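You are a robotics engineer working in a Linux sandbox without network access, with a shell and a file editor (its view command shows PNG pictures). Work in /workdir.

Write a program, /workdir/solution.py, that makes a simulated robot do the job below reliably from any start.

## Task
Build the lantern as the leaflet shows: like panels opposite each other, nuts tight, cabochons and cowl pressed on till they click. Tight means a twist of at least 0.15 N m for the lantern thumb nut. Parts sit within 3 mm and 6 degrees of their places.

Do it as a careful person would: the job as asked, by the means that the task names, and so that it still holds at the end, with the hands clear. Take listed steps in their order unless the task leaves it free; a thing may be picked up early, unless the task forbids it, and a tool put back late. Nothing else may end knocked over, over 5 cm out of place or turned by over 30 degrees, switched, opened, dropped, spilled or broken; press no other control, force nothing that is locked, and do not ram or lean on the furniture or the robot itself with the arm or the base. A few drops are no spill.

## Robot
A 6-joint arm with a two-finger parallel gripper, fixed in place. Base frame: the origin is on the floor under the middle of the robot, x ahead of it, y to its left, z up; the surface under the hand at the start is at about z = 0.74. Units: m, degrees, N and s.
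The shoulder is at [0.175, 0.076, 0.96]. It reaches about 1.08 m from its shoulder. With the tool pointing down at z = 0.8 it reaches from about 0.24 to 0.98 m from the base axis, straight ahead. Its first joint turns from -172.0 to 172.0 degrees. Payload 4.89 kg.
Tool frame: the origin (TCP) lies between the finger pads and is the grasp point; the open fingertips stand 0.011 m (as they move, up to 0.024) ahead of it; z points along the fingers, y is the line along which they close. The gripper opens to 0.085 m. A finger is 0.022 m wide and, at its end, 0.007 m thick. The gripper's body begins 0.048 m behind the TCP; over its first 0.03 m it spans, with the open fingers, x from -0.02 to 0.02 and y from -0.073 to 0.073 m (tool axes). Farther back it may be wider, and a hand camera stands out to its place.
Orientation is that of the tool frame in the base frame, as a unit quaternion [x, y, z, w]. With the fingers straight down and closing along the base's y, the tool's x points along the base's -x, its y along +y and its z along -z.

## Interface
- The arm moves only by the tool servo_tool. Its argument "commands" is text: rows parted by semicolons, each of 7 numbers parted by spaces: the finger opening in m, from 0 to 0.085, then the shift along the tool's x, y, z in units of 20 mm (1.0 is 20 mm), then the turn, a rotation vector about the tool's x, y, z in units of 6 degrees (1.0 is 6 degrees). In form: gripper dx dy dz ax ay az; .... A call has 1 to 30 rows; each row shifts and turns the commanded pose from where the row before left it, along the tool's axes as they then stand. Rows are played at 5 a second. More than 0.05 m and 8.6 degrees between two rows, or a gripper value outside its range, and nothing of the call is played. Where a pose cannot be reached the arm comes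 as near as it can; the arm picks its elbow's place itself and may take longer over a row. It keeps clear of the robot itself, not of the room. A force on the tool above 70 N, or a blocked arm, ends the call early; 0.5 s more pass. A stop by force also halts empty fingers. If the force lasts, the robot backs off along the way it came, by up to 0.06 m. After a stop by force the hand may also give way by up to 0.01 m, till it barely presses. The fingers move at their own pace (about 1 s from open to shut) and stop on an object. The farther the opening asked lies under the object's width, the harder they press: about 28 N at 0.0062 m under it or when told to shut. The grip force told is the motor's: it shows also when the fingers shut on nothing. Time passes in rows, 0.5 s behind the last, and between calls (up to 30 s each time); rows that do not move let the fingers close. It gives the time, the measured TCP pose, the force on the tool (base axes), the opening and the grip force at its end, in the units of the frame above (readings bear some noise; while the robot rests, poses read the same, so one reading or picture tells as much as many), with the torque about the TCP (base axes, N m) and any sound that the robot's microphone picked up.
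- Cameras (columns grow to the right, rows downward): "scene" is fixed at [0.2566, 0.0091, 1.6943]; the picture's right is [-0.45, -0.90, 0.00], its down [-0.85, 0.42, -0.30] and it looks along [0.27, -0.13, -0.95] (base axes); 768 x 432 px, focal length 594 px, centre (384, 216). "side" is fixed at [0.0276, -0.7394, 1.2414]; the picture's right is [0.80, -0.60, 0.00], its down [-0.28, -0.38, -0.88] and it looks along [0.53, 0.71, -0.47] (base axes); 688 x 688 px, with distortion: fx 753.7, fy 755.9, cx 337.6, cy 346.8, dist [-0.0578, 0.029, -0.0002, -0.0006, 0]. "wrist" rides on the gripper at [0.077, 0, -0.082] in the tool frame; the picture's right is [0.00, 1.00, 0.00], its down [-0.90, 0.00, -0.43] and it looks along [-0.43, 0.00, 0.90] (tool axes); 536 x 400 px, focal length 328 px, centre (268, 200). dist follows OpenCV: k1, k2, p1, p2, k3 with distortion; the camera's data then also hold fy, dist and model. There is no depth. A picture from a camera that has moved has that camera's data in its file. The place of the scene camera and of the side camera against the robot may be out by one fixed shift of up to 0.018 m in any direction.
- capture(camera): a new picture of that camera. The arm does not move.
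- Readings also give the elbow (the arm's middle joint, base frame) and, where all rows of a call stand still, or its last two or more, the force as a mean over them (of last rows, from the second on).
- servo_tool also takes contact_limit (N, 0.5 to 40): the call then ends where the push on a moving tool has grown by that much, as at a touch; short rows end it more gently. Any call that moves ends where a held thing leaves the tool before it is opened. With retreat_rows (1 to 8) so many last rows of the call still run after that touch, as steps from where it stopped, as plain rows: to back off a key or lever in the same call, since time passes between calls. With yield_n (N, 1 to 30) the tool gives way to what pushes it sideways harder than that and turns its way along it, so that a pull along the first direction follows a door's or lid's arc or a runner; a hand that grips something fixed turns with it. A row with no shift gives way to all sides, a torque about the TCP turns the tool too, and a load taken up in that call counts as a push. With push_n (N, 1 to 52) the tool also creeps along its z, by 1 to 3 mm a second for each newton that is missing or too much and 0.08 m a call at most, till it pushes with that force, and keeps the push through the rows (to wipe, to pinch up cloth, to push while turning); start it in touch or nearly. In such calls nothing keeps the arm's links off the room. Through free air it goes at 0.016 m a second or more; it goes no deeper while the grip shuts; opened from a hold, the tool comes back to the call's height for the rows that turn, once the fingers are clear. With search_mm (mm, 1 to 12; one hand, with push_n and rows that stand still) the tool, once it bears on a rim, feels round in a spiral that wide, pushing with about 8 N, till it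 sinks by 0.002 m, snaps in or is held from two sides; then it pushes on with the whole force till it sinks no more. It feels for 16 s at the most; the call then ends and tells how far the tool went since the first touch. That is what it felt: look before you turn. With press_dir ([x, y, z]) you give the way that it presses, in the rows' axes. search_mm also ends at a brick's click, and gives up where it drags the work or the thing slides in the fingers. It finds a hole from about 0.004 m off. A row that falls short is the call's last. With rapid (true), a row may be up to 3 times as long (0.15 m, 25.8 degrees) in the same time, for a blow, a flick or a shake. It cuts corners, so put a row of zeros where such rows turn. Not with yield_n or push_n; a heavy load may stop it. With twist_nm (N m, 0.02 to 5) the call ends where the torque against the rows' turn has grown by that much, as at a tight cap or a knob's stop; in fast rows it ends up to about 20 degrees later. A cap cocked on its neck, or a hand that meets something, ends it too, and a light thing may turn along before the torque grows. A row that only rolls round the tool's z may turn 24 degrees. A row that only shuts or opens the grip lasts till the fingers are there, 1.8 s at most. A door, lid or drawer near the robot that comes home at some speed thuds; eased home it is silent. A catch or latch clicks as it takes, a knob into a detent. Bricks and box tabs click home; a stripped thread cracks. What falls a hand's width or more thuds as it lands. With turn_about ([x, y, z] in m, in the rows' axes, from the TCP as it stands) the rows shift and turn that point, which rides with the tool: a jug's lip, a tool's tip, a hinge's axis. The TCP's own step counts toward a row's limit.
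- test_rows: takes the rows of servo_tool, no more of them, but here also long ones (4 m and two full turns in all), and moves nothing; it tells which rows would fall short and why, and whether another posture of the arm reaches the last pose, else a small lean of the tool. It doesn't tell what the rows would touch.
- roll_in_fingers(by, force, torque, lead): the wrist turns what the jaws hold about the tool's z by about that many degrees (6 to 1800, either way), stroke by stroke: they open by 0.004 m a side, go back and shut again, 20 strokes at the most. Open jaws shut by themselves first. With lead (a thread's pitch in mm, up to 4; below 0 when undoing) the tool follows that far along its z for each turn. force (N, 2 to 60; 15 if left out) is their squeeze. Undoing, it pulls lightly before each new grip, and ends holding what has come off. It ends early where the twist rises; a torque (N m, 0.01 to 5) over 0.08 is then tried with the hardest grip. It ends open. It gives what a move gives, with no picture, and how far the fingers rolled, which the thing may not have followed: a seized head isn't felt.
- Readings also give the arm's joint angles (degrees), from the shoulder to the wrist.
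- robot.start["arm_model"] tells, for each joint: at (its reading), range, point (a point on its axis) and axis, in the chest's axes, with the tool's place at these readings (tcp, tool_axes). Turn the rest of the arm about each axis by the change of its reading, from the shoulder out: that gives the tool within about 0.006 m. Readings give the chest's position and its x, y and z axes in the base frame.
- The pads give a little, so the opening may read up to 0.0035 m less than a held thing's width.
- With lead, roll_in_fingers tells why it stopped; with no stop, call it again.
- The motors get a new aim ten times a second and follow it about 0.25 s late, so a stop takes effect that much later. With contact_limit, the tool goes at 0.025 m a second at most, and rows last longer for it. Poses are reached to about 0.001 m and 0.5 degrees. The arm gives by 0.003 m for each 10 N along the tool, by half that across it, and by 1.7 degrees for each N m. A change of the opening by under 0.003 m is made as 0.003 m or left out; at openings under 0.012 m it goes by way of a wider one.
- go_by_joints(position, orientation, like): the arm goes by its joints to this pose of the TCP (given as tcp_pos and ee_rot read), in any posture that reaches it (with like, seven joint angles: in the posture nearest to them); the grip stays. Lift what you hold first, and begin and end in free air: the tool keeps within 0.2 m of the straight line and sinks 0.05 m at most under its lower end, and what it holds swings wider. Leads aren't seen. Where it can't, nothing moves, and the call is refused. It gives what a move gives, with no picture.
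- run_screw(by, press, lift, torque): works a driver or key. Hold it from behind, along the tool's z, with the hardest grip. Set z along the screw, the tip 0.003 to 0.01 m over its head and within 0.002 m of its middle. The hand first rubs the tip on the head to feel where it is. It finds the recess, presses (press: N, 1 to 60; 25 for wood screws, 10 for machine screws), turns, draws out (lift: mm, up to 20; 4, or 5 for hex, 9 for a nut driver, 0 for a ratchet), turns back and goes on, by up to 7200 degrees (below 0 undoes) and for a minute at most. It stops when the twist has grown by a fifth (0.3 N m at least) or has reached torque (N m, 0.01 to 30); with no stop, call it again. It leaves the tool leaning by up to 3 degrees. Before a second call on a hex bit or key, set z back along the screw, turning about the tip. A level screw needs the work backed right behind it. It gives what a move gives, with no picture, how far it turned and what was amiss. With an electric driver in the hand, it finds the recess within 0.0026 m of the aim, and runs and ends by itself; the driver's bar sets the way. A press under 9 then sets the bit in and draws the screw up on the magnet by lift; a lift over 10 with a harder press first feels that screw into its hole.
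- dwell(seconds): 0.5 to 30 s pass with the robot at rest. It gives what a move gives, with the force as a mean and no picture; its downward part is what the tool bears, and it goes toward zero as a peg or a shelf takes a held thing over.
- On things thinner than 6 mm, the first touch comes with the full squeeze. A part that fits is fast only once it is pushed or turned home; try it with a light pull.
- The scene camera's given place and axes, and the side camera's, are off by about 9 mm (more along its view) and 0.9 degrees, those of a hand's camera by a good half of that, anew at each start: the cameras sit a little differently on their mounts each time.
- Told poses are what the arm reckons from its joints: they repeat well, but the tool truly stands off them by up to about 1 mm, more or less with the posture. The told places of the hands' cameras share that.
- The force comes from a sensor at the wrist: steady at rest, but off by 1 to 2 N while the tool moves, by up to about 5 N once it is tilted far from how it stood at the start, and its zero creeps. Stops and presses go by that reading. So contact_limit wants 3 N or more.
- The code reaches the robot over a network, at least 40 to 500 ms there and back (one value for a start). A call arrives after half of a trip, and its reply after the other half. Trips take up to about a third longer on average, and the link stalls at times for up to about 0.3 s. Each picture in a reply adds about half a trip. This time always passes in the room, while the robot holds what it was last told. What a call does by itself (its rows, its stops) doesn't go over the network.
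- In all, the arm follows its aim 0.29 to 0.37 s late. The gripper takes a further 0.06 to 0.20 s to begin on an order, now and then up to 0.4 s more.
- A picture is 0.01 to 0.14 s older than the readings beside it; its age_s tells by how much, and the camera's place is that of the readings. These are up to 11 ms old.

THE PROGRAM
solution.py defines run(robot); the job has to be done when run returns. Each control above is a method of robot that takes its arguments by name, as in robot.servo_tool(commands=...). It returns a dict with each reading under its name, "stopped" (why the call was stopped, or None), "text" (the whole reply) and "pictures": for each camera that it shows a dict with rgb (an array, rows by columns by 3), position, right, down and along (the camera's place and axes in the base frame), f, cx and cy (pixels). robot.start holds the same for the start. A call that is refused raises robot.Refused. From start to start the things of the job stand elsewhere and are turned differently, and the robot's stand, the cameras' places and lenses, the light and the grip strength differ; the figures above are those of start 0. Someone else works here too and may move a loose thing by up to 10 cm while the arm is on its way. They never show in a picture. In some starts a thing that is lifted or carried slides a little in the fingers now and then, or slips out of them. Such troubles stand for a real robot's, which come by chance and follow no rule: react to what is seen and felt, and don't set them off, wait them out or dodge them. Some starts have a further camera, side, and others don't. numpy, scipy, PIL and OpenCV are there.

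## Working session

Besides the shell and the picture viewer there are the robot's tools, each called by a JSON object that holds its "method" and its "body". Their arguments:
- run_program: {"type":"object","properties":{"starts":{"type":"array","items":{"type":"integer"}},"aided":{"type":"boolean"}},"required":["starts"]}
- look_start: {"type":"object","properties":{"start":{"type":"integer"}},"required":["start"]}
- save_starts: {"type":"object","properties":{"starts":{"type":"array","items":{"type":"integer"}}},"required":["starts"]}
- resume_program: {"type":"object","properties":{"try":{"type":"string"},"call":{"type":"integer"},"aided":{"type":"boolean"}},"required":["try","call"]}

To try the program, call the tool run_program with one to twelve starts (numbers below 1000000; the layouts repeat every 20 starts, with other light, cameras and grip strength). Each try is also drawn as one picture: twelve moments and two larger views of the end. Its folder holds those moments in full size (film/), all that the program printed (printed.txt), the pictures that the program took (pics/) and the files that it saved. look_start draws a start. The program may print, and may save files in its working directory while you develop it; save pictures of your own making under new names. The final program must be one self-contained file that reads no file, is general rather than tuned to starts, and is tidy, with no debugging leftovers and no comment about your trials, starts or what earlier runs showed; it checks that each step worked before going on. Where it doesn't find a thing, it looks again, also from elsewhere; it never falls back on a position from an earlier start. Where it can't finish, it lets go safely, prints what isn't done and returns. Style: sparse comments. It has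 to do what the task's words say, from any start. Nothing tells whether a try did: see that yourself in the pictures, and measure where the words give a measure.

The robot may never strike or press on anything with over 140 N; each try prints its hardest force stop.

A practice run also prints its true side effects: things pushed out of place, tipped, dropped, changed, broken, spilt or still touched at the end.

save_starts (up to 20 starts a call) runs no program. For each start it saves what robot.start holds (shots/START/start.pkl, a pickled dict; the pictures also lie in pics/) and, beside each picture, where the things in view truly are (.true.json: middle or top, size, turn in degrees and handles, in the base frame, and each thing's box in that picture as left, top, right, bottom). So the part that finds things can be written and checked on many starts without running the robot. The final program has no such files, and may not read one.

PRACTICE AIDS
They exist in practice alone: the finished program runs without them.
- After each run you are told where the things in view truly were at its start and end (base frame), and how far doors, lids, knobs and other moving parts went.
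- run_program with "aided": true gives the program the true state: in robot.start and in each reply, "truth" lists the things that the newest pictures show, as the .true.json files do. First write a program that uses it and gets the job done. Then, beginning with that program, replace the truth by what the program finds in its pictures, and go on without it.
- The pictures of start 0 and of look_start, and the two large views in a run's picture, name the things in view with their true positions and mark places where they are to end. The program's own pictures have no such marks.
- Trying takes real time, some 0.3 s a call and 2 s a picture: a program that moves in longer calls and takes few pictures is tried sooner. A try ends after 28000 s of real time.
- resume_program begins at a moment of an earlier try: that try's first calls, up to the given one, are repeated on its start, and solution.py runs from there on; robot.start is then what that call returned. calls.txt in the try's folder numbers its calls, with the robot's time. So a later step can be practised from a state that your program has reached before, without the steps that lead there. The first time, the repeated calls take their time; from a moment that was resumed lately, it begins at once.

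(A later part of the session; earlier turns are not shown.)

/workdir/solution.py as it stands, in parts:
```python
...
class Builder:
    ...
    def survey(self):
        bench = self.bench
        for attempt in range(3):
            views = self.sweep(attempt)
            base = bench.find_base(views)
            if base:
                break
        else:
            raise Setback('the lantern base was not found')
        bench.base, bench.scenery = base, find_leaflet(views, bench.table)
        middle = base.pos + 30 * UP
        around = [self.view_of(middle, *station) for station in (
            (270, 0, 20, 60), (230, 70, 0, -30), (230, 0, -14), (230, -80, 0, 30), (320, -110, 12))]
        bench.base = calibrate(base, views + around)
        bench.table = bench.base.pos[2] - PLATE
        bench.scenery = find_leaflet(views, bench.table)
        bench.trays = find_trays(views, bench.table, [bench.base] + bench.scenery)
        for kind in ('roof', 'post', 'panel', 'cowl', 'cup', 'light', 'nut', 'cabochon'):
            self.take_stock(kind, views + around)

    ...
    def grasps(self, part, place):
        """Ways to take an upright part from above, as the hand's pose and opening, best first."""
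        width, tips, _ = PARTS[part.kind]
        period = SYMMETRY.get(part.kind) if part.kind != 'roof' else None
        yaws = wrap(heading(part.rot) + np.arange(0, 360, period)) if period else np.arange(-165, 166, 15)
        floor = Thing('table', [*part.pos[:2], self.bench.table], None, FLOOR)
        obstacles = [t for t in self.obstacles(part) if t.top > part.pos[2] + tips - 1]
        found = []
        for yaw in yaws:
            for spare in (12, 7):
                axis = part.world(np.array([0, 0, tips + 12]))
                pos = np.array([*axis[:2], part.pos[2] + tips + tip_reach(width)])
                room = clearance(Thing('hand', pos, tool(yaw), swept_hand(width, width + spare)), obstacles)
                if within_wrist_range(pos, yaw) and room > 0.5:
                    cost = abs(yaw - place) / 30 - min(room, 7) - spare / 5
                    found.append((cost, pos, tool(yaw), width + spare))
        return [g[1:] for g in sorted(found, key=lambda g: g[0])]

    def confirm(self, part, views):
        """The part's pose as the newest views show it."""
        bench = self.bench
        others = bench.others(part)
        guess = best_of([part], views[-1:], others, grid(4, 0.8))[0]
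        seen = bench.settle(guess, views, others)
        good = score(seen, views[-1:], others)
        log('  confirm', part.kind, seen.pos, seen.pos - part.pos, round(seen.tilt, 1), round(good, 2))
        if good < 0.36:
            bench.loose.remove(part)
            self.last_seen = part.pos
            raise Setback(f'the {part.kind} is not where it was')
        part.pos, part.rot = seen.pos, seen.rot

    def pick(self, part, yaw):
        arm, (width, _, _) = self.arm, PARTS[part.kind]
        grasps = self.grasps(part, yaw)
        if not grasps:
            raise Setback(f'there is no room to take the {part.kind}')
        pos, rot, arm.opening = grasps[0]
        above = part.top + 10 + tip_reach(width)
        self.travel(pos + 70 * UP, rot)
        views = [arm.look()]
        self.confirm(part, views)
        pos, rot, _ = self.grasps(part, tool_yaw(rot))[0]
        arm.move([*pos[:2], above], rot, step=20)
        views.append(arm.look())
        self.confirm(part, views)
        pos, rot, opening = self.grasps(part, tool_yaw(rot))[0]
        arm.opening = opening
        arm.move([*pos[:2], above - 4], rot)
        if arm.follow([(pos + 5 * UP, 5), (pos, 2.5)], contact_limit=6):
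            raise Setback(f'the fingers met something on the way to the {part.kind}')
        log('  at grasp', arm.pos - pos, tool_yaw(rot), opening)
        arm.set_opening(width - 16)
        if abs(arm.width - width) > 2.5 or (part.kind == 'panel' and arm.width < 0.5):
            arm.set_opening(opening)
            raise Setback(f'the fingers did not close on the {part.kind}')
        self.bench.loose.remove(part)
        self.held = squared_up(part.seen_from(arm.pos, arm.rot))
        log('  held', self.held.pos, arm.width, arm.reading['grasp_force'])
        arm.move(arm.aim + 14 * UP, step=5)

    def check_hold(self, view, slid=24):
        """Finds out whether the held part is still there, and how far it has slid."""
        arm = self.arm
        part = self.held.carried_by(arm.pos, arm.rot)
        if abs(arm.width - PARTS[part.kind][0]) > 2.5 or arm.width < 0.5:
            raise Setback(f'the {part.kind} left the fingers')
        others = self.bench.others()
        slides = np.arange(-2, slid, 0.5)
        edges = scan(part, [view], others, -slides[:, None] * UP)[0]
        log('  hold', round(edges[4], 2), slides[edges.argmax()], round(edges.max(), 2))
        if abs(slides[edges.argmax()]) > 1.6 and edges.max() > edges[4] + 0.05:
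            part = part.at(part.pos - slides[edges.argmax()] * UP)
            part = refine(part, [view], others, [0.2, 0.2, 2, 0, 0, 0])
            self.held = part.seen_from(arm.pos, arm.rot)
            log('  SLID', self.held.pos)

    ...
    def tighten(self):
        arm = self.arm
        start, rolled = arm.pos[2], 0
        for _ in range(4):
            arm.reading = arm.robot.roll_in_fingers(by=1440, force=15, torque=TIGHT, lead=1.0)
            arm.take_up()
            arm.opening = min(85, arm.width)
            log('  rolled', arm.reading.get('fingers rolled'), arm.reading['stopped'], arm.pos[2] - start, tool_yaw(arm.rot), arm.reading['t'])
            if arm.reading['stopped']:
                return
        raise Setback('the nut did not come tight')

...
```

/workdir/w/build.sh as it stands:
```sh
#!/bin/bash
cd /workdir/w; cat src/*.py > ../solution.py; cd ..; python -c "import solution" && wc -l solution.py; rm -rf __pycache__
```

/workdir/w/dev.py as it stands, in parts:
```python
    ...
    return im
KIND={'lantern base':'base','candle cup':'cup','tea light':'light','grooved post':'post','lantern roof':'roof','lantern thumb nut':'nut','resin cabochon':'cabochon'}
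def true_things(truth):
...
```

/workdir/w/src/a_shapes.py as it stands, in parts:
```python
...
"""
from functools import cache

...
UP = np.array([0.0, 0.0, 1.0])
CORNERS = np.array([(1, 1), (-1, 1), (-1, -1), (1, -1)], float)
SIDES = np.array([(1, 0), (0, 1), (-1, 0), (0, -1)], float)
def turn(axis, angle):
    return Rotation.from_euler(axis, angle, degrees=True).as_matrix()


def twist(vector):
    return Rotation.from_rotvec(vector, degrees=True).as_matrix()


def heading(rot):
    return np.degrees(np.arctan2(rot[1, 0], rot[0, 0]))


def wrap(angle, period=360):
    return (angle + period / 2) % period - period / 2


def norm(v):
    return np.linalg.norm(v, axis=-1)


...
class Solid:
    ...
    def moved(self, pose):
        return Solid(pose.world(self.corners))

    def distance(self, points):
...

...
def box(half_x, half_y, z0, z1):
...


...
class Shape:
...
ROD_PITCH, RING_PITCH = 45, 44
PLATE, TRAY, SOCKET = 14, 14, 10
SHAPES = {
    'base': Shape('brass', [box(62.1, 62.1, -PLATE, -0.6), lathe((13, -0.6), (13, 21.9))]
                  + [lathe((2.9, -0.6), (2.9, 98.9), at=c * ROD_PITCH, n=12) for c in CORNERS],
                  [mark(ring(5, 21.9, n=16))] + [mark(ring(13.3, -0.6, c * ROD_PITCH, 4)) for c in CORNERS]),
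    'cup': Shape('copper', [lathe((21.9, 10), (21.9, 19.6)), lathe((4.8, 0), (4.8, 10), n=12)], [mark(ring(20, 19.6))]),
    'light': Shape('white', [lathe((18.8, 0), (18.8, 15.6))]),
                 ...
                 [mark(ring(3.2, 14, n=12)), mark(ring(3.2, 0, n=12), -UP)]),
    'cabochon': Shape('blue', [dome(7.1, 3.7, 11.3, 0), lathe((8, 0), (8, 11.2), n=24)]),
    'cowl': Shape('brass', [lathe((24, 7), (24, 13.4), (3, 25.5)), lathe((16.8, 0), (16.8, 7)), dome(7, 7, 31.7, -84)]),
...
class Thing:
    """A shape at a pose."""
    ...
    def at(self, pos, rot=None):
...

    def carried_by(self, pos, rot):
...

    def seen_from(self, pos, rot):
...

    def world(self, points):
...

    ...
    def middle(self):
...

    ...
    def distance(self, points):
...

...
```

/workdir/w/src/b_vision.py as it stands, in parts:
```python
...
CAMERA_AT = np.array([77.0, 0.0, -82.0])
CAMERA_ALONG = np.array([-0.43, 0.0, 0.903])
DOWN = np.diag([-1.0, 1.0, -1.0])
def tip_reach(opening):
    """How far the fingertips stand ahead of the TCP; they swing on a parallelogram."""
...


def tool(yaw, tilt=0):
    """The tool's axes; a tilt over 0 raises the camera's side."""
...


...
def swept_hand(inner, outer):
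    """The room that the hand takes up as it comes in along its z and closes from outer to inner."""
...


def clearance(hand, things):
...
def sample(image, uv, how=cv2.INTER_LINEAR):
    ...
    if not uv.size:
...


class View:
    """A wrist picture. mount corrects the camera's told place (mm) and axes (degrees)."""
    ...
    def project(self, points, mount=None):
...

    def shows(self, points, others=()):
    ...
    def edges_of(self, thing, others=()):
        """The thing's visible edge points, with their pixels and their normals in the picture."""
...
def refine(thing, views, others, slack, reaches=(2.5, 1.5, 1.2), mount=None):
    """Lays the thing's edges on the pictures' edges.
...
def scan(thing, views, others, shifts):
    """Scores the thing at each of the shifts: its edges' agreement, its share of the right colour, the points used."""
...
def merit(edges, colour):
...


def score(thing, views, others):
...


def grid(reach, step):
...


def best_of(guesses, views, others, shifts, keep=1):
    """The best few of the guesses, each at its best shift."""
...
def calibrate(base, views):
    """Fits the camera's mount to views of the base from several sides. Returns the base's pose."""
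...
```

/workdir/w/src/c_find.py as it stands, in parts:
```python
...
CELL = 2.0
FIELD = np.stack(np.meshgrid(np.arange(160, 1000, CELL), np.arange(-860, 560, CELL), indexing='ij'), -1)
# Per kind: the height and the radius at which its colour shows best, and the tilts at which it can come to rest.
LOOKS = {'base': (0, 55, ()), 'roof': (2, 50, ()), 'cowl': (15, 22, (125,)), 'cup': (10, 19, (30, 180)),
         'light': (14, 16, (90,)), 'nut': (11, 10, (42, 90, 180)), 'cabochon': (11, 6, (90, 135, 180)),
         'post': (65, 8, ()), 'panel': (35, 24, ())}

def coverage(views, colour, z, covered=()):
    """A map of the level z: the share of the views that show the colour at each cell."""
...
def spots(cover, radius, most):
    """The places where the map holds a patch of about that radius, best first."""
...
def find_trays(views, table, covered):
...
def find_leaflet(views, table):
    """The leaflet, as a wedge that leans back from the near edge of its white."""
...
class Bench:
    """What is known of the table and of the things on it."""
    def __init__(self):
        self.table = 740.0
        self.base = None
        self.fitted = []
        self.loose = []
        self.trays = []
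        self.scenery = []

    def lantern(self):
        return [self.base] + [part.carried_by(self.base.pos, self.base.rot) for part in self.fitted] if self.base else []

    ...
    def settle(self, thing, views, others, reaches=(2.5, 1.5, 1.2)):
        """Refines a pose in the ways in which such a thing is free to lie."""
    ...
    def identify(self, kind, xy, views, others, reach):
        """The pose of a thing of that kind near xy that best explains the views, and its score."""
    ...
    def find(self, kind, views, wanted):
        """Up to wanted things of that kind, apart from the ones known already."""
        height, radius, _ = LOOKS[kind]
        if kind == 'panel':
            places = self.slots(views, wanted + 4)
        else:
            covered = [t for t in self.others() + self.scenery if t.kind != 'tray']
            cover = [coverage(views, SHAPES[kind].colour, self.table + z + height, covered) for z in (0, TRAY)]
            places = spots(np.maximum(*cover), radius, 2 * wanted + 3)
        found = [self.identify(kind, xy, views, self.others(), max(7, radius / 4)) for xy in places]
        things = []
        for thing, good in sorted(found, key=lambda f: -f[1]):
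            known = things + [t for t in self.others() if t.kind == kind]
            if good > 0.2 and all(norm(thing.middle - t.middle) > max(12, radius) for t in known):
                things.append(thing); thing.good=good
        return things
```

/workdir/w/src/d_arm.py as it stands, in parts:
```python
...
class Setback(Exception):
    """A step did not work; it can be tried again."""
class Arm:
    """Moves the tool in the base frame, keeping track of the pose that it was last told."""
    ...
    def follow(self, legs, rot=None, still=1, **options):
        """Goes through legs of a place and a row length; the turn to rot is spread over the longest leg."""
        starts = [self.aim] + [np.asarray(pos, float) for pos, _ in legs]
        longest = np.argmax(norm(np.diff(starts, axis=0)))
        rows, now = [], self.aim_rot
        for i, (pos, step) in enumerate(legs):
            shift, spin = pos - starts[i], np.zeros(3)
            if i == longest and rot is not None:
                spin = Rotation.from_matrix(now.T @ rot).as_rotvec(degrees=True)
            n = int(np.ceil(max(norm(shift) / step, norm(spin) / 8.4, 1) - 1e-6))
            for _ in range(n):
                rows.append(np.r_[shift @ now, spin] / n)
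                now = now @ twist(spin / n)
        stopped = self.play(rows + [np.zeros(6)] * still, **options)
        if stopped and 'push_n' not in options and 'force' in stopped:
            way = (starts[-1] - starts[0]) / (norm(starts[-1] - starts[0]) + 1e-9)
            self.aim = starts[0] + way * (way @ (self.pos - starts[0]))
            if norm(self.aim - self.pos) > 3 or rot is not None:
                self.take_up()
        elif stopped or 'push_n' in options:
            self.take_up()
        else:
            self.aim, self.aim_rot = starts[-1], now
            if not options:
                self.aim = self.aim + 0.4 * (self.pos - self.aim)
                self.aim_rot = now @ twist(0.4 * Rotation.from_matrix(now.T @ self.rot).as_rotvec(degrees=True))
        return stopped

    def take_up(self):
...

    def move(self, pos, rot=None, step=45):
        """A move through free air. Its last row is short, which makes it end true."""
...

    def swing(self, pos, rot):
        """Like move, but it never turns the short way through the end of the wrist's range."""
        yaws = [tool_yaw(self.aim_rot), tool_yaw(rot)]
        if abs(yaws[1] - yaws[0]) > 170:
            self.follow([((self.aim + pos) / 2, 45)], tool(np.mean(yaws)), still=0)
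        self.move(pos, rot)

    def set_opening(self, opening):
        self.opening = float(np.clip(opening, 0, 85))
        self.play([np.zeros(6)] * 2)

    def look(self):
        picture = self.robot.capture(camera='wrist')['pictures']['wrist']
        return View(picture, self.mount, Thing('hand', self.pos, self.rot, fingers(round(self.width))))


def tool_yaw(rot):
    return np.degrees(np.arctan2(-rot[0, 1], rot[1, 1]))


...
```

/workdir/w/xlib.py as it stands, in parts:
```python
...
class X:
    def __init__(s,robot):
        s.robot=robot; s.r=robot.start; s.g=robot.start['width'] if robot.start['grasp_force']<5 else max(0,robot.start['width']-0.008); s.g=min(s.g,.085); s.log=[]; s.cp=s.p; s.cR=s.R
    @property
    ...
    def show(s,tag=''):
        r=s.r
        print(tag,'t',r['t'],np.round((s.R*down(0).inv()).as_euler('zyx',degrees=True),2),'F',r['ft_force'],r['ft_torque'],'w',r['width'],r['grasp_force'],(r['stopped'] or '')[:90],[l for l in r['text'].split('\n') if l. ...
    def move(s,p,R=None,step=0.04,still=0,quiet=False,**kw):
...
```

View /workdir/w/a.png

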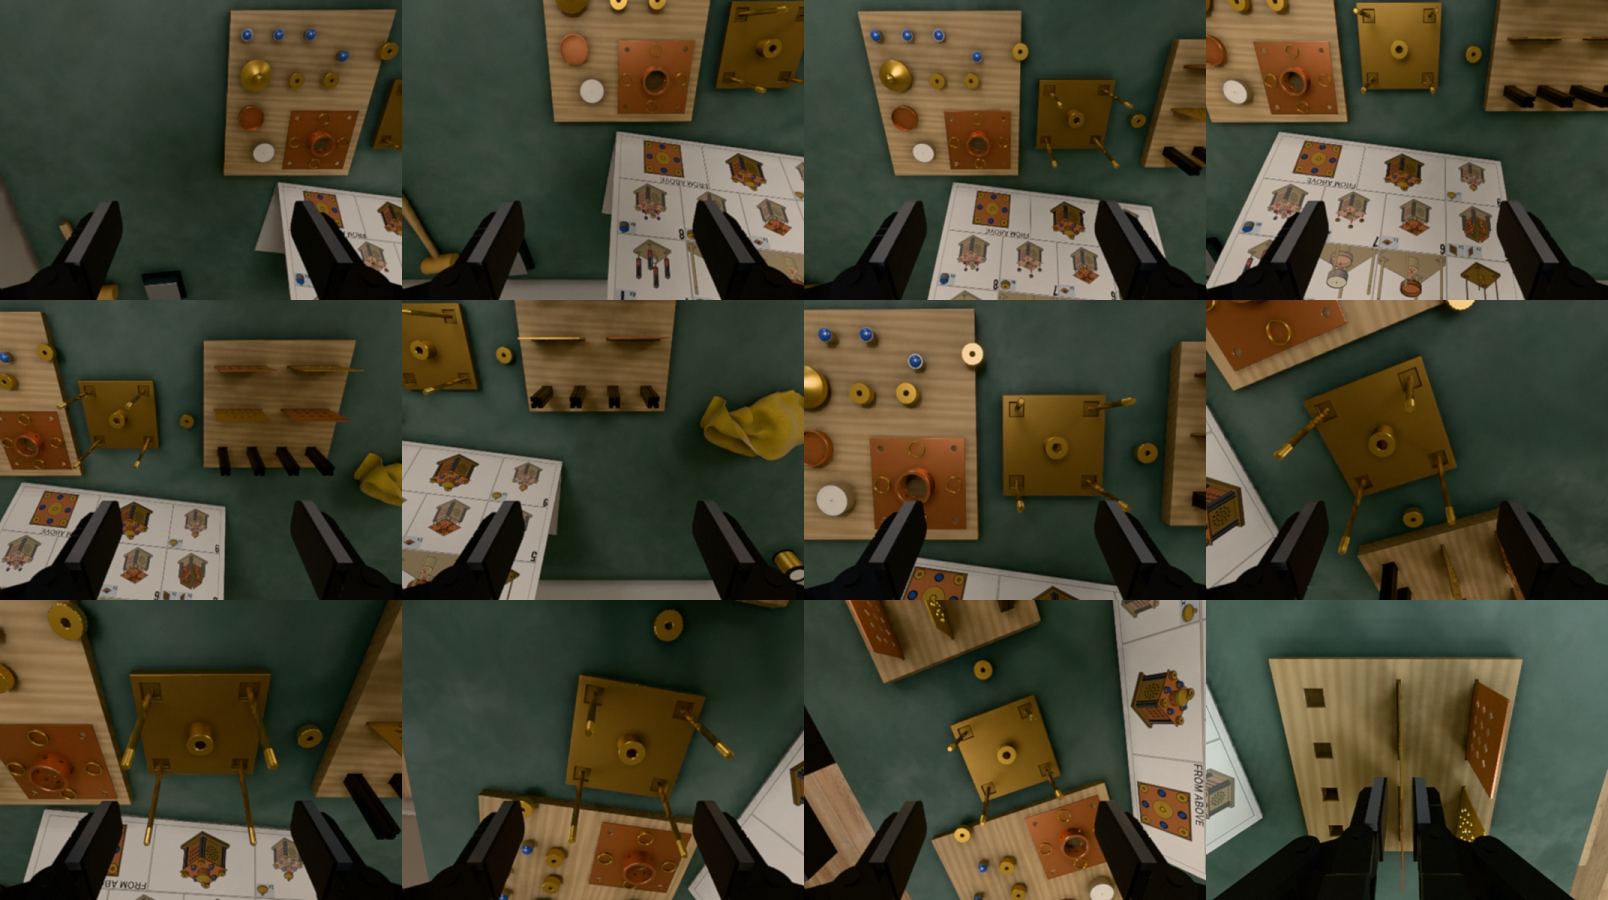

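```bash
cd /workdir/w; python - <<'E'
s=open('src/d_arm.py').read()
a=s.index("    def swing(self"); b=s.index("    def set_opening")
s=s[:a]+'''    def swing(self, pos, rot):
        """Like move, but wide turns are made upright and never through the end of the last joint's range."""
        (yaw, tilt), (new_yaw, new_tilt) = tool_angles(self.aim_rot), tool_angles(rot)
        if abs(new_yaw - yaw) > 20 and abs(tilt) > 25:
            self.move(self.aim, tool(yaw))
        if abs(new_yaw - yaw) > 170:
            self.move((self.aim + pos) / 2, tool((yaw + new_yaw) / 2))
        if abs(new_yaw - yaw) > 20 and abs(new_tilt) > 25:
            self.move(pos, tool(new_yaw))
        self.move(pos, rot)

'''+s[b:]
a=s.index("def tool_yaw")
s=s[:a]+'''def tool_angles(rot):
    return np.degrees([np.arctan2(-rot[0, 1], rot[1, 1]), np.arctan2(rot[2, 0], -rot[2, 2])])


def wrist_fits(pos, rot, things):
    """Whether the arm reaches a tool pose with its wrist's links clear of the things."""
    centre = pos - 242 * rot[:, 2]
    out = centre[:2] - [60, 0]
    bearing = np.arctan2(out[1], out[0]) - np.arcsin(134 / max(140, norm(out)))
    side = np.array([-np.sin(bearing), np.cos(bearing), 0])
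    back = np.cross(side, rot[:, 2])
    if norm(back) < 0.35:
        return False
    back /= norm(back)
    links = centre + np.array([(0, 0), (100, 0), (100, -65), (100, -130)]) @ [back, side]
    roll = np.degrees(np.arctan2(back @ rot[:, 1], back @ rot[:, 0]))
    return (abs(roll) < 160 and abs(tool_angles(rot)[0] + np.degrees(-bearing)) < 180
            and 200 < norm(links[-1] - [60, 0, 960]) < 790 and all(t.distance(links).min() > 62 for t in things))


'''
s=s.replace("0.4 * (self.pos","0.5 * (self.pos").replace("twist(0.4 *","twist(0.5 *")
s=s.replace("""        return View(picture""","""        log('look', round(self.width, 1))
        return View(picture""")
open('src/d_arm.py','w').write(s)

s=open('src/c_find.py').read()
s=s.replace("""        self.scenery = []

""","""        self.scenery = []
        self.elbow_room = None

""",1)
s=s.replace("""            covered = [t for t in self.others() + self.scenery if t.kind != 'tray']
            cover = [coverage(views, SHAPES[kind].colour, self.table + z + height, covered) for z in (0, TRAY)]
            places = spots(np.maximum(*cover), radius, 2 * wanted + 3)
""","""            colour = SHAPES[kind].colour
            covered = [t for t in self.others() + self.scenery
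                       if t.kind not in ('tray', 'base', 'roof') or t.shape.colour == colour]
            cover = [coverage(views, colour, self.table + z + height, covered) for z in (0, TRAY)]
            places = spots(np.maximum(*cover), radius, 2 * wanted + 3)
            for roof in (t for t in self.lantern() if t.kind == 'roof'):
                on_top = [t for t in self.lantern() if t.top > roof.pos[2] + 8 and t.kind not in ('base', 'roof')]
                cover = coverage(views, colour, roof.pos[2] + height, on_top) * (norm(FIELD - roof.pos[:2]) < 75)
                places += spots(cover, radius, 3)
""")
s=s.replace("'cup': (10, 19, (30, 180))","'cup': (10, 19, (30, 90, 180))").replace("'post': (65, 8, ())","'post': (70, 8, ())")
open('src/c_find.py','w').write(s)
E
cat > src/e_job.py <<'E'
# ---------------------------------------------------------------- the job

# width: between the pads; tips: the fingertips' height over the foot; waist: the height of the middle of the band
# that the pads hold; seat: the foot's height over the base plate; lead: how far over its seat it begins to go in;
# loose: how far over its seat it rests before it is fastened.
Fit = namedtuple('Fit', 'name width tips waist seat lead loose')
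FITS = {'cup': Fit('candle cup', 44, 11.5, 15, 12, 10, 0),
        'light': Fit('tea light', 38, 9.5, 8, 24, 8, 0),
        'post': Fit('post', 16, 56, 66, -4, 103, 0),
        'panel': Fit('panel', 1.2, 57, 68, 0, 84, 0),
        'roof': Fit('roof', 42, 6, 14, 84, 15, 0),
        'nut': Fit('thumb nut', 24, 2, 9.5, 86, 13, 6),
        'cabochon': Fit('cabochon', 16, 3.3, 6, 87, 2.5, 1.3),
        'cowl': Fit('cowl', 48, 2.5, 10, 99.7, 7.5, 1.6)}
SYMMETRY = {'post': 90, 'panel': 180, 'roof': 90}
TILTS = (-27, 66)
SURE = 0.47
TIGHT = 0.22
FLOOR = Shape('green', [box(900, 900, -50, 0)])


def seat(kind, xy=(0, 0), yaw=0, metal=None):
    place = Thing(kind, [*xy, FITS[kind].seat], turn('z', yaw))
    place.metal = metal
    return place


def leaflet_steps():
    steps = [seat('cup'), seat('light')] + [seat('post', c * ROD_PITCH) for c in CORNERS]
    steps += [seat('panel', SIDES[i] * ROD_PITCH, 90 * (i + 1), ('brass', 'copper')[i % 2]) for i in (0, 2, 1, 3)]
    steps += [seat('roof')] + [seat('nut', CORNERS[i] * ROD_PITCH) for i in (0, 2, 1, 3)]
    return steps + [seat('cabochon', s * RING_PITCH) for s in SIDES] + [seat('cowl')]


def metal_of(panel, views, others):
    counts = {'brass': 0, 'copper': 0}
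    for view in views:
        inside = panel.world(panel.shape.inside)
        uv = view.project(inside[view.shows(inside, others)])
        for metal in counts:
            counts[metal] += int(sample(view.colours[metal], uv, cv2.INTER_NEAREST).sum())
    return max(counts, key=counts.get)


class Builder:
    def __init__(self, robot):
        self.arm = Arm(robot)
        self.bench = Bench()
        self.steps = leaflet_steps()
        self.held = None
        self.last_seen = None

    # ---- getting about

    def obstacles(self, than=None):
        return self.bench.others(than) + self.bench.scenery

    def in_hand(self):
        return self.held.carried_by(self.arm.pos, self.arm.rot)

    def cruising_height(self, rot):
        """The TCP height at which the hand and what it holds pass over everything."""
        lowest = Thing('hand', np.zeros(3), rot, swept_hand(16, 85)).bottom
        if self.held:
            hanging = self.held.carried_by(np.zeros(3), rot)
            lowest = min(lowest, hanging.bottom - np.clip(hanging.top - lowest - 10, 0, 20))
        return max(t.top for t in self.bench.others()) + 14 - lowest

    def rise(self):
        arm = self.arm
        z = self.cruising_height(arm.aim_rot)
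        if arm.aim[2] < z - 1:
            arm.move([*arm.aim[:2], z], step=25)

    def travel(self, pos, rot):
        """Goes over the things to pos, or to above it if it lies too low."""
        arm = self.arm
        self.rise()
        z = max(self.cruising_height(rot), self.cruising_height(DOWN))
        if arm.aim[2] < z - 4:
            arm.move([*arm.aim[:2], z])
        arm.swing(np.array([*pos[:2], max(z, pos[2])]), rot)

    def view_of(self, point, distance, yaw, tilt=0, aside=0):
        rot = tool(yaw, tilt)
        hand = Thing('hand', point - rot @ (CAMERA_AT + distance * CAMERA_ALONG + [0, aside, 0]), rot, swept_hand(85, 85))
        for _ in range(20):
            if clearance(hand, self.bench.scenery) > 25 and wrist_fits(hand.pos, rot, self.bench.scenery):
                break
            hand.pos[:2] += 15 * np.sign(500 - norm(hand.pos[:2])) * hand.pos[:2] / norm(hand.pos[:2])
        self.travel(hand.pos, rot)
        return self.arm.look()

    def views_around(self, point, distance):
        yaws = (65, 0, -75) if tool_angles(self.arm.aim_rot)[0] > 0 else (-75, 0, 65)
        return [self.view_of(point, distance, yaw) for yaw in yaws]

    # ---- looking

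    def sweep(self, shift):
        arm, views = self.arm, []
        arm.opening = 85
        height = self.bench.table + 340
        arm.move([*arm.aim[:2], height])
        stations = [(y + 45 * shift, (i + shift) % 2) for i, y in enumerate(range(-540, 200, 120))]
        for y, far in stations[::1 if arm.aim[1] < -200 else -1]:
            arm.swing(np.array([420 + 170 * far, y, height]), tool(0, 18 * far))
            views.append(arm.look())
        return views

    def find_base(self, tries=3):
        for attempt in range(tries):
            views = self.sweep(attempt)
            base = self.bench.find_base(views)
            if base:
                return base, views
        raise Setback('the lantern base was not found')

    def survey(self):
        bench = self.bench
        bench.base, views = self.find_base()
        bench.scenery = find_leaflet(views, bench.table)
        views += [self.view_of(bench.base.pos + 30 * UP, *station) for station in (
            (270, 0, 20, 60), (230, 70, 0, -30), (230, 0, -14), (230, -80, 0, 30), (320, -110, 12))]
        bench.base = calibrate(bench.base, views)
        log('mount', self.arm.mount, bench.base.pos, heading(bench.base.rot))
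        bench.table = bench.base.pos[2] - PLATE
        bench.scenery = find_leaflet(views, bench.table)
        bench.trays = find_trays(views, bench.table, [bench.base] + bench.scenery)
        bare = (coverage(views, 'green', bench.table) > 0.45).astype(np.uint8)
        bench.elbow_room = CELL * cv2.distanceTransform(np.pad(bare, 1), cv2.DIST_L2, 5)[1:-1, 1:-1]
        for kind in ('roof', 'post', 'panel', 'cowl', 'cup', 'light', 'nut', 'cabochon'):
            self.take_stock(kind, views)
        posts = [t.pos for t in bench.loose if t.kind == 'post']
        if posts and bench.trays and self.missing('post') + self.missing('panel'):
            rack = min(bench.trays, key=lambda t: norm(t.pos - posts[0]))
            views = self.views_around(rack.pos + 30 * UP, 300)
            self.take_stock('post', views)
            self.take_stock('panel', views)

    def missing(self, kind):
        return sum(s.kind == kind for s in self.steps) - sum(t.kind == kind for t in self.bench.loose)

    def take_stock(self, kind, views):
        wanted = self.missing(kind)
        for thing in self.bench.find(kind, views, wanted)[:wanted] if wanted > 0 else []:
            log('  found', kind, thing.pos, round(thing.tilt), round(thing.good, 2))
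            if thing.good > SURE:
                thing.metal = metal_of(thing, views, self.bench.others()) if kind == 'panel' else None
                self.bench.loose.append(thing)

    def part_for(self, place):
        """A loose part for the place. If none is known, looks where one was last seen and then all over the table."""
        bench = self.bench
        looks = [lambda i=i: self.sweep(i) for i in range(3)]
        if self.last_seen is not None:
            near = np.array([*self.last_seen[:2], bench.table + TRAY])
            looks.insert(0, lambda: self.views_around(near, 280))
        while True:
            parts = [t for t in bench.loose if t.kind == place.kind and t.metal == place.metal]
            if parts and (self.last_seen is None or not self.missing(place.kind)):
                return min(parts, key=lambda t: (t.tilt > 8, norm(t.pos - bench.base.pos)))
            if not looks:
                raise Setback(f'no {FITS[place.kind].name} was found')
            self.arm.opening = 85
            self.take_stock(place.kind, looks.pop(0)())
            self.last_seen = None

    def track_lantern(self, views, others=()):
        """Brings the lantern's pose up to date. Returns whether it is about where it was thought to be."""
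        bench = self.bench
        whole = bench.whole()
        others = [*others, *bench.loose, *bench.trays]
        if sum(len(view.edges_of(whole, others)[0]) for view in views) < 150:
            return True
        seen = refine(whole, views, others, [1, 1, 0, 0, 0, 1], (4, 2.5, 1.5, 1.2))
        edges = scan(seen, views, others, np.zeros((1, 3)))[0][0]
        log('  lantern', seen.pos - whole.pos, round(wrap(heading(seen.rot) - heading(whole.rot)), 2), round(edges, 2))
        if edges > 0.36:
            bench.base = bench.base.at(seen.pos, seen.rot)
        return edges > 0.36

    def find_lantern(self):
        """Finds the lantern again after it has been moved."""
        bench = self.bench
        whole = bench.whole()
        views = self.views_around(whole.pos + 40 * UP, 380)
        guesses = [whole.at(whole.pos, turn('z', a) @ whole.rot) for a in range(-45, 45, 3)]
        shifts = grid(120, 2.5)
        maps = [scan(guess, views[1:2], bench.loose, shifts)[0] for guess in guesses]
        best = guesses[np.argmax([m.max() for m in maps])]
        bench.base = bench.base.at(best.pos + shifts[np.max(maps, 0).argmax()], best.rot)
        if not self.track_lantern(views):
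            bench.base = bench.base.at(whole.pos, whole.rot)
            raise Setback('the lantern was not found')

    def is_in_place(self, place, views):
        bench, fit = self.bench, FITS[place.kind]
        part = place.carried_by(bench.base.pos, bench.base.rot)
        rises = np.arange(-1, fit.loose + 6, 0.5)
        edges, colour, _ = scan(part, views, bench.others(), rises[:, None] * UP)
        best = merit(edges, colour).argmax()
        log('  in place', rises[best], round(edges[best], 2), round(colour[best], 2))
        return merit(edges, colour)[best] > 0.3 and rises[best] < fit.loose + 2.5

    def confirm(self, part, views):
        """Brings a loose part's pose up to date."""
        bench = self.bench
        others = bench.others(part)
        guess = best_of([part], views, others, grid(4, 0.8))[0]
        seen = bench.settle(guess, views, others)
        good = min(score(seen, [view], others) for view in views)
        log('  confirm', part.kind, seen.pos, seen.pos - part.pos, round(seen.tilt, 1), round(good, 2))
        if good < 0.36:
            self.lose(part, 'is not where it was')
        part.pos, part.rot = seen.pos, seen.rot

    def lose(self, part, why):
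        if part in self.bench.loose:
            self.bench.loose.remove(part)
        self.last_seen = part.pos
        raise Setback(f'the {FITS[part.kind].name} {why}')

    # ---- taking

    def grasps(self, part, yaw):
        """Ways to take an upright part from above, as the hand's pose and opening, best first."""
        fit = FITS[part.kind]
        flat_sided = part.kind in ('post', 'panel')
        yaws = wrap(heading(part.rot) + np.arange(0, 360, SYMMETRY[part.kind])) if flat_sided else range(-165, 166, 15)
        pos = part.world(np.array([0, 0, 5 if flat_sided else fit.waist]))
        pos[2] = part.pos[2] + fit.tips + tip_reach(fit.width)
        obstacles = [t for t in self.obstacles(part) if t.top > part.pos[2] + fit.tips - 1]
        found = []
        for candidate in (a for a in yaws if wrist_fits(pos, tool(a), self.bench.scenery)):
            for spare in (12,) if part.kind == 'panel' else (12, 6):
                room = clearance(Thing('hand', pos, tool(candidate), swept_hand(fit.width, fit.width + spare)), obstacles)
                if room > 1:
                    cost = abs(candidate - yaw) / 30 - min(room, 7) - spare / 5
                    found.append((cost, pos, tool(candidate), fit.width + spare))
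        return [g[1:] for g in sorted(found, key=lambda g: g[0])]

    def close_on(self, part, pos, width, tolerance):
        """Lowers the open hand from just over a part to pos and grips."""
        arm, opening = self.arm, self.arm.opening
        if arm.follow([(pos + 5 * UP, 5), (pos, 2.5)], contact_limit=6):
            self.lose(part, 'was in the way of the fingers')
        log('  at grasp', arm.pos - pos, tool_angles(arm.rot), opening)
        arm.set_opening(width - 16)
        if abs(arm.width - width) > tolerance or arm.width < 0.5:
            log('  width', arm.width)
            arm.set_opening(opening)
            self.lose(part, 'did not come between the fingers')
        self.held = part.seen_from(arm.pos, arm.rot)
        self.held_width = arm.width
        if part in self.bench.loose:
            self.bench.loose.remove(part)

    def pick(self, part, yaw):
        arm, fit = self.arm, FITS[part.kind]

        def plan():
            grasps = self.grasps(part, yaw)
            if not grasps:
                raise Setback(f'there is no room to take the {fit.name}')
            arm.opening = grasps[0][2]
            return grasps[0][:2]

        pos, rot = plan()
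        yaw = tool_angles(rot)[0]
        above = part.top + 10 + tip_reach(fit.width)
        # A panel seen edge on tells little, so it is looked at from either side.
        stations = [(20, 55, 0), (20, -55, 0)] if part.kind == 'panel' else [(0, 0, -70)]
        views = []
        for station in stations:
            self.travel(pos + rot @ station, rot)
            views.append(arm.look())
        self.confirm(part, views)
        pos, rot = plan()
        if part.kind == 'panel':
            self.travel(pos, rot)
        else:
            arm.move([*pos[:2], above], rot, step=20)
            self.confirm(part, views + [arm.look()])
            pos, rot = plan()
        arm.move([*pos[:2], above - 4], rot, step=20)
        self.close_on(part, pos, fit.width, 2.5)
        self.square_up()

    def square_up(self):
        """The closing pads centre a part and set its faces along them."""
        part = self.held
        x = part.world(np.array([0, 0, FITS[part.kind].waist]))[0]
        self.held = part.at([x, 0, part.pos[2]], DOWN @ turn('z', heading(DOWN @ part.rot) * (part.kind == 'roof')))
        log('  held', self.held.pos, self.arm.width, self.arm.reading['grasp_force'])

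    def lift(self):
        self.arm.move(self.arm.aim + 14 * UP, step=5)
        self.rise()

    def holding(self):
        return self.held is not None and abs(self.arm.width - self.held_width) < min(2, 0.6 * self.held_width)

    def check_hold(self, view):
        """Finds out whether the held part is still there, and how far it has slid."""
        if not self.holding():
            self.lose(self.in_hand(), 'left the fingers')
        if self.held.kind == 'panel':
            return
        part, others, slides = self.in_hand(), self.bench.others(), np.arange(-3, 26, 0.5)
        edges = scan(part, [view], others, -slides[:, None] * UP)[0]
        best = edges.argmax()
        log('  hold', round(edges[6], 2), slides[best], round(edges[best], 2))
        if abs(slides[best]) > 1.6 and edges[best] > edges[6] + 0.05:
            part = refine(part.at(part.pos - slides[best] * UP), [view], others, [0.1, 0.1, 2, 0, 0, 0])
            self.held = part.seen_from(self.arm.pos, self.arm.rot)
            log('  SLID', self.held.pos)

    def let_go(self):
        arm = self.arm
        if arm.opening < arm.width + 1:
            arm.set_opening(arm.width + 9)
        self.held = None
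        arm.move(arm.aim + 30 * UP, step=10)

    # ---- parts that lie badly

    def turning_grasps(self, part):
        """Ways to take a part that is tipped or hemmed in, with the tilt at which to set it down, best first."""
        fit, bench = FITS[part.kind], self.bench
        axis, waist = part.rot[:, 2], part.world(np.array([0, 0, fit.waist]))
        lean = np.degrees(np.arctan2(axis[1], axis[0]))
        rests = [t for t in (0, *LOOKS[part.kind][2]) if t or part.kind != 'cup']
        floor = Thing('table', [500, 0, bench.table], None, FLOOR)
        options = []
        for yaw in wrap(lean + np.arange(0, 360, 15)):
            across = tool(yaw)[:, 1]
            square = abs(across @ axis) < 0.1
            signed = np.degrees(np.arctan2(np.cross(UP, axis) @ across, axis[2]))
            for tilt in (*TILTS, -18, -8, 0, 15, 30, 42, 55):
                ends = [(tilt, 200)]
                for rest in rests * int(square):
                    for goal in {rest, -rest}:
                        wanted = tilt + wrap(goal - signed)
                        short = abs(wanted - np.clip(wanted, *TILTS))
                        if short < (2 if part.kind == 'post' else 9) and (rest < part.tilt - 15 or rest == 0):
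                            ends.append((np.clip(wanted, *TILTS), rest + 2 * short))
                end, cost = min(ends, key=lambda e: e[1])
                options.append((cost + abs(tilt) / 8 + abs(end) / 8 + abs(yaw) / 30, yaw, tilt, end, square))
        obstacles = self.obstacles(part) + [floor]
        for _, yaw, tilt, end, square in sorted(options):
            rot = tool(yaw, tilt)
            span = (part.world(part.shape.corners) - waist) @ rot[:, 1]
            width = round(np.ptp(span))
            if width > 76 or not wrist_fits(waist, rot, obstacles):
                continue
            for depth in (10, 7, 5, 3.5, 2, 0.5, -1)[:None if square else -2]:
                pos = waist + rot @ [0, (span.max() + span.min()) / 2, depth - tip_reach(width)]
                shape = swept_hand(width, width + 8)
                turned = part.seen_from(pos, rot).carried_by(np.zeros(3), tool(0, end))
                if (Thing('hand', np.zeros(3), tool(0, end), shape).bottom > turned.bottom + 0.5
                        and clearance(Thing('hand', pos, rot, shape), obstacles) > 1):
                    log('  turning', round(part.tilt), yaw, tilt, end, square, depth, width)
                    return pos, rot, width, end
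        raise Setback(f'there is no room to take the {fit.name}')

    def free_spot(self, tilt):
        """The hand's pose that sets the held part down on a bare piece of the table."""
        bench, arm = self.bench, self.arm
        room, cells = bench.elbow_room[::8, ::8].ravel(), FIELD[::8, ::8].reshape(-1, 2)
        floor = Thing('table', [500, 0, bench.table], None, FLOOR)
        cells = cells[room > self.held.shape.reach + 38]
        for xy in cells[np.argsort(norm(cells - arm.aim[:2]))]:
            if any(t.distance(np.array([[*xy, t.bottom + 4]]))[0] < self.held.shape.reach + 38 for t in self.obstacles()):
                continue
            for yaw in (0, -30, 30, -60, 60, -90, 90):
                rot = tool(yaw, tilt)
                part = self.held.carried_by(np.zeros(3), rot)
                pos = np.array([*(xy - part.middle[:2]), bench.table - part.bottom])
                behind = pos[:2] - np.outer([70, 140, 210], rot[:2, 2])
                index = ((behind - FIELD[0, 0]) / CELL).astype(int).clip(0, np.array(FIELD.shape[:2]) - 1)
                if (bench.elbow_room[index[:, 0], index[:, 1]].min() > 25
                        and wrist_fits(pos, rot, self.obstacles() + [floor])
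                        and clearance(Thing('hand', pos, rot, swept_hand(16, 85)), self.obstacles()) > 12):
                    return pos, rot
        raise Setback('there is no free spot on the table')

    def set_down(self, tilt):
        arm = self.arm
        pos, rot = self.free_spot(tilt)
        self.travel(pos, rot)
        arm.move(pos + 25 * UP, rot, step=25)
        arm.follow([(pos + 6 * UP, 4), (pos - 3 * UP, 1.5)], contact_limit=4)
        self.last_seen = self.in_hand().middle
        log('  set down', self.last_seen, tool_angles(rot), arm.pos - pos, arm.width)
        self.let_go()

    def stand_up(self, part):
        """Moves a part to a free spot, turned as near to upright as one grip allows."""
        arm = self.arm
        arm.opening = 85
        views = self.views_around(part.middle, 200)
        self.bench.loose.remove(part)
        seen, good = self.bench.identify(part.kind, part.middle[:2], views, self.bench.others(), 6)
        log('  close look', seen and seen.pos, seen and seen.tilt, good)
        if good < 0.36:
            self.lose(part, 'is not where it was')
        self.bench.loose.append(seen)
        if seen.tilt < 8 and self.grasps(seen, 0):
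            return
        pos, rot, width, end = self.turning_grasps(seen)
        arm.opening = width + 8
        self.travel(pos, rot)
        arm.move(pos + (seen.top - seen.bottom + 8) * UP, rot, step=20)
        self.close_on(seen, pos, width, max(3, width - 9))
        self.lift()
        self.set_down(end)

    # ---- putting in

    def pose_for(self, place):
        """The hand's pose that puts the held part at its place."""
        base, kind = self.bench.base, place.kind
        target, width = place.carried_by(base.pos, base.rot), FITS[kind].width
        if kind in SYMMETRY:
            yaws = tool_angles(target.rot @ self.held.rot.T)[0] + np.arange(0, 360, SYMMETRY[kind])
        else:
            yaws = heading(base.rot) + np.arange(0, 360, 45)
        found = []
        for yaw in wrap(yaws):
            rot = tool(yaw)
            pos = target.pos - rot @ self.held.pos
            hand = Thing('hand', pos, rot, swept_hand(width, width + 9))
            room = clearance(hand, [t for t in self.obstacles() if t.top > hand.bottom - 1])
            cost = abs(yaw - tool_angles(self.arm.aim_rot)[0]) / 45 + abs(yaw) / 90 - min(room, 6)
            found.append((cost + 50 * (not wrist_fits(pos, rot, self.bench.scenery)), pos, rot))
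        return min(found, key=lambda f: f[0])[1:]

    def height_over(self, place):
        return self.in_hand().pos[2] - self.bench.base.pos[2] - place.pos[2]

    def lower(self, place, xy):
        """Lowers the held part till it touches, slowly where it goes in and where it comes to rest."""
        arm, fit = self.arm, FITS[place.kind]
        last = height = self.height_over(place)
        legs, end = [], fit.loose - 3
        for z, step in ((fit.lead + 3, 3), (fit.lead - 5, 1.5), (fit.loose + 7, 5), (end, 1.5)):
            if max(z, end) < last - 0.5:
                last = max(z, end)
                legs.append((np.array([*xy, arm.pos[2] - height + last]), step))
        stopped = arm.follow(legs, contact_limit=6) if legs else None
        log('  lowered', round(self.height_over(place), 1), arm.pos[:2] - xy, arm.reading['ft_force'], (stopped or '')[:50])

    def has_arrived(self, place):
        fit = FITS[place.kind]
        if not self.holding():
            self.lose(self.in_hand(), 'left the fingers')
        if self.height_over(place) > fit.loose + 1.3:
            self.check_hold(self.arm.look())
        # How far a panel has slid can't be seen in the hand; it is judged once the hand is off it.
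        return self.height_over(place) < fit.loose + (26 if place.kind == 'panel' else 1.3)

    def insert(self, place):
        arm, fit = self.arm, FITS[place.kind]
        pos, rot = self.pose_for(place)
        self.travel(pos + (fit.lead + 23) * UP, rot)
        view = arm.look()
        self.check_hold(view)
        if not self.track_lantern([view], [self.in_hand()]):
            self.find_lantern()
            self.travel(*self.pose_for(place))
        pos, rot = self.pose_for(place)
        arm.move(pos + (fit.lead + (24 if place.kind == 'panel' else 13)) * UP, rot, step=12)
        if place.kind != 'panel':
            arm.move(pos + (fit.lead + 6) * UP, rot, step=3.5)
        log('  over', arm.pos - pos, tool_angles(rot))
        xy = pos[:2]
        for _ in range(3):
            self.lower(place, xy)
            if self.has_arrived(place):
                return
            stopped = arm.follow([(arm.aim, 1)], still=4, push_n=8, search_mm=3)
            log('  SEARCHED', round(self.height_over(place), 1), arm.pos[:2] - pos[:2], stopped)
            xy = arm.aim[:2]
        if not self.has_arrived(place):
            raise Setback(f'the {fit.name} did not go in')

    def tighten(self):
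        arm = self.arm
        start = arm.pos[2]
        for _ in range(4):
            arm.reading = arm.robot.roll_in_fingers(by=1440, force=15, torque=TIGHT, lead=1.0)
            arm.take_up()
            arm.opening = min(85, arm.width)
            log('  rolled', arm.reading.get('fingers rolled'), arm.reading['stopped'], arm.pos[2] - start, tool_angles(arm.rot), arm.reading['t'])
            if 'twist' in (arm.reading['stopped'] or ''):
                return
        raise Setback('the thumb nut did not come tight')

    def press(self, place):
        arm = self.arm
        arm.heard = ''
        for force in (14, 22, 30):
            arm.follow([(arm.aim, 1)], still=7, push_n=force)
            log('  pressed', force, round(self.height_over(place), 1), arm.heard, arm.reading['ft_force'])
            if 'snap' in arm.heard or 'click' in arm.heard:
                return
        raise Setback(f'the {FITS[place.kind].name} did not click')

    def inspect(self, place):
        """Looks at the place from beside the hand's last line, and from all round if that leaves a doubt."""
        arm, base = self.arm, self.bench.base
        arm.opening = max(arm.opening, 60)
        self.travel(arm.aim + arm.aim_rot @ [10, 45, -40], arm.aim_rot)
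        views = [arm.look()]
        if self.track_lantern(views, [place.carried_by(base.pos, base.rot)]) and self.is_in_place(place, views):
            return True
        views = self.views_around(base.world(place.middle), 220)
        if not self.track_lantern(views):
            self.find_lantern()
        return self.is_in_place(place, views)

    def fit(self, place):
        bench = self.bench
        for _ in range(6):
            if self.held:
                break
            part = self.part_for(place)
            if part.tilt > 8 or not self.grasps(part, 0):
                self.stand_up(part)
            else:
                self.pick(part, wrap(heading(bench.base.rot), 90))
                self.lift()
        if not self.held:
            raise Setback(f'the {FITS[place.kind].name} would not stand upright')
        self.insert(place)
        if place.kind == 'nut':
            self.tighten()
        elif FITS[place.kind].loose:
            self.press(place)
        self.let_go()
        if not self.inspect(place):
            self.lose(place.carried_by(bench.base.pos, bench.base.rot), 'is not seen in its place')

    def recover(self):
        arm = self.arm
        if self.held and not self.holding():
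            self.last_seen = self.in_hand().pos
            self.held = None
        arm.follow([(arm.aim + 15 * UP, 5)])
        self.rise()

    def build(self):
        self.survey()
        while self.steps:
            place = self.steps[0]
            log('==', place.kind, self.arm.reading['t'])
            for _ in range(4):
                try:
                    self.fit(place)
                    break
                except Setback as setback:
                    print('Trying again:', setback)
                    log('SETBACK', setback, self.arm.reading['t'])
                    self.recover()
            else:
                return
            self.bench.fitted.append(self.steps.pop(0))
        self.rise()


def run(robot):
    builder = Builder(robot)
    builder.build()
    print('Not done:', [s.kind for s in builder.steps])
E
cat > src/z_dev.py <<'E'


def log(*a):
    np.set_printoptions(suppress=True, linewidth=200)
    with open('log.txt', 'a') as f:
        print(*[np.round(x, 2) if isinstance(x, (np.ndarray, np.floating, float)) else x for x in a], file=f)
E
sed -i 's/^from functools import cache/from collections import namedtuple\nfrom functools import cache/' src/a_shapes.py; ./build.sh
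```

```text
1334 solution.py
```

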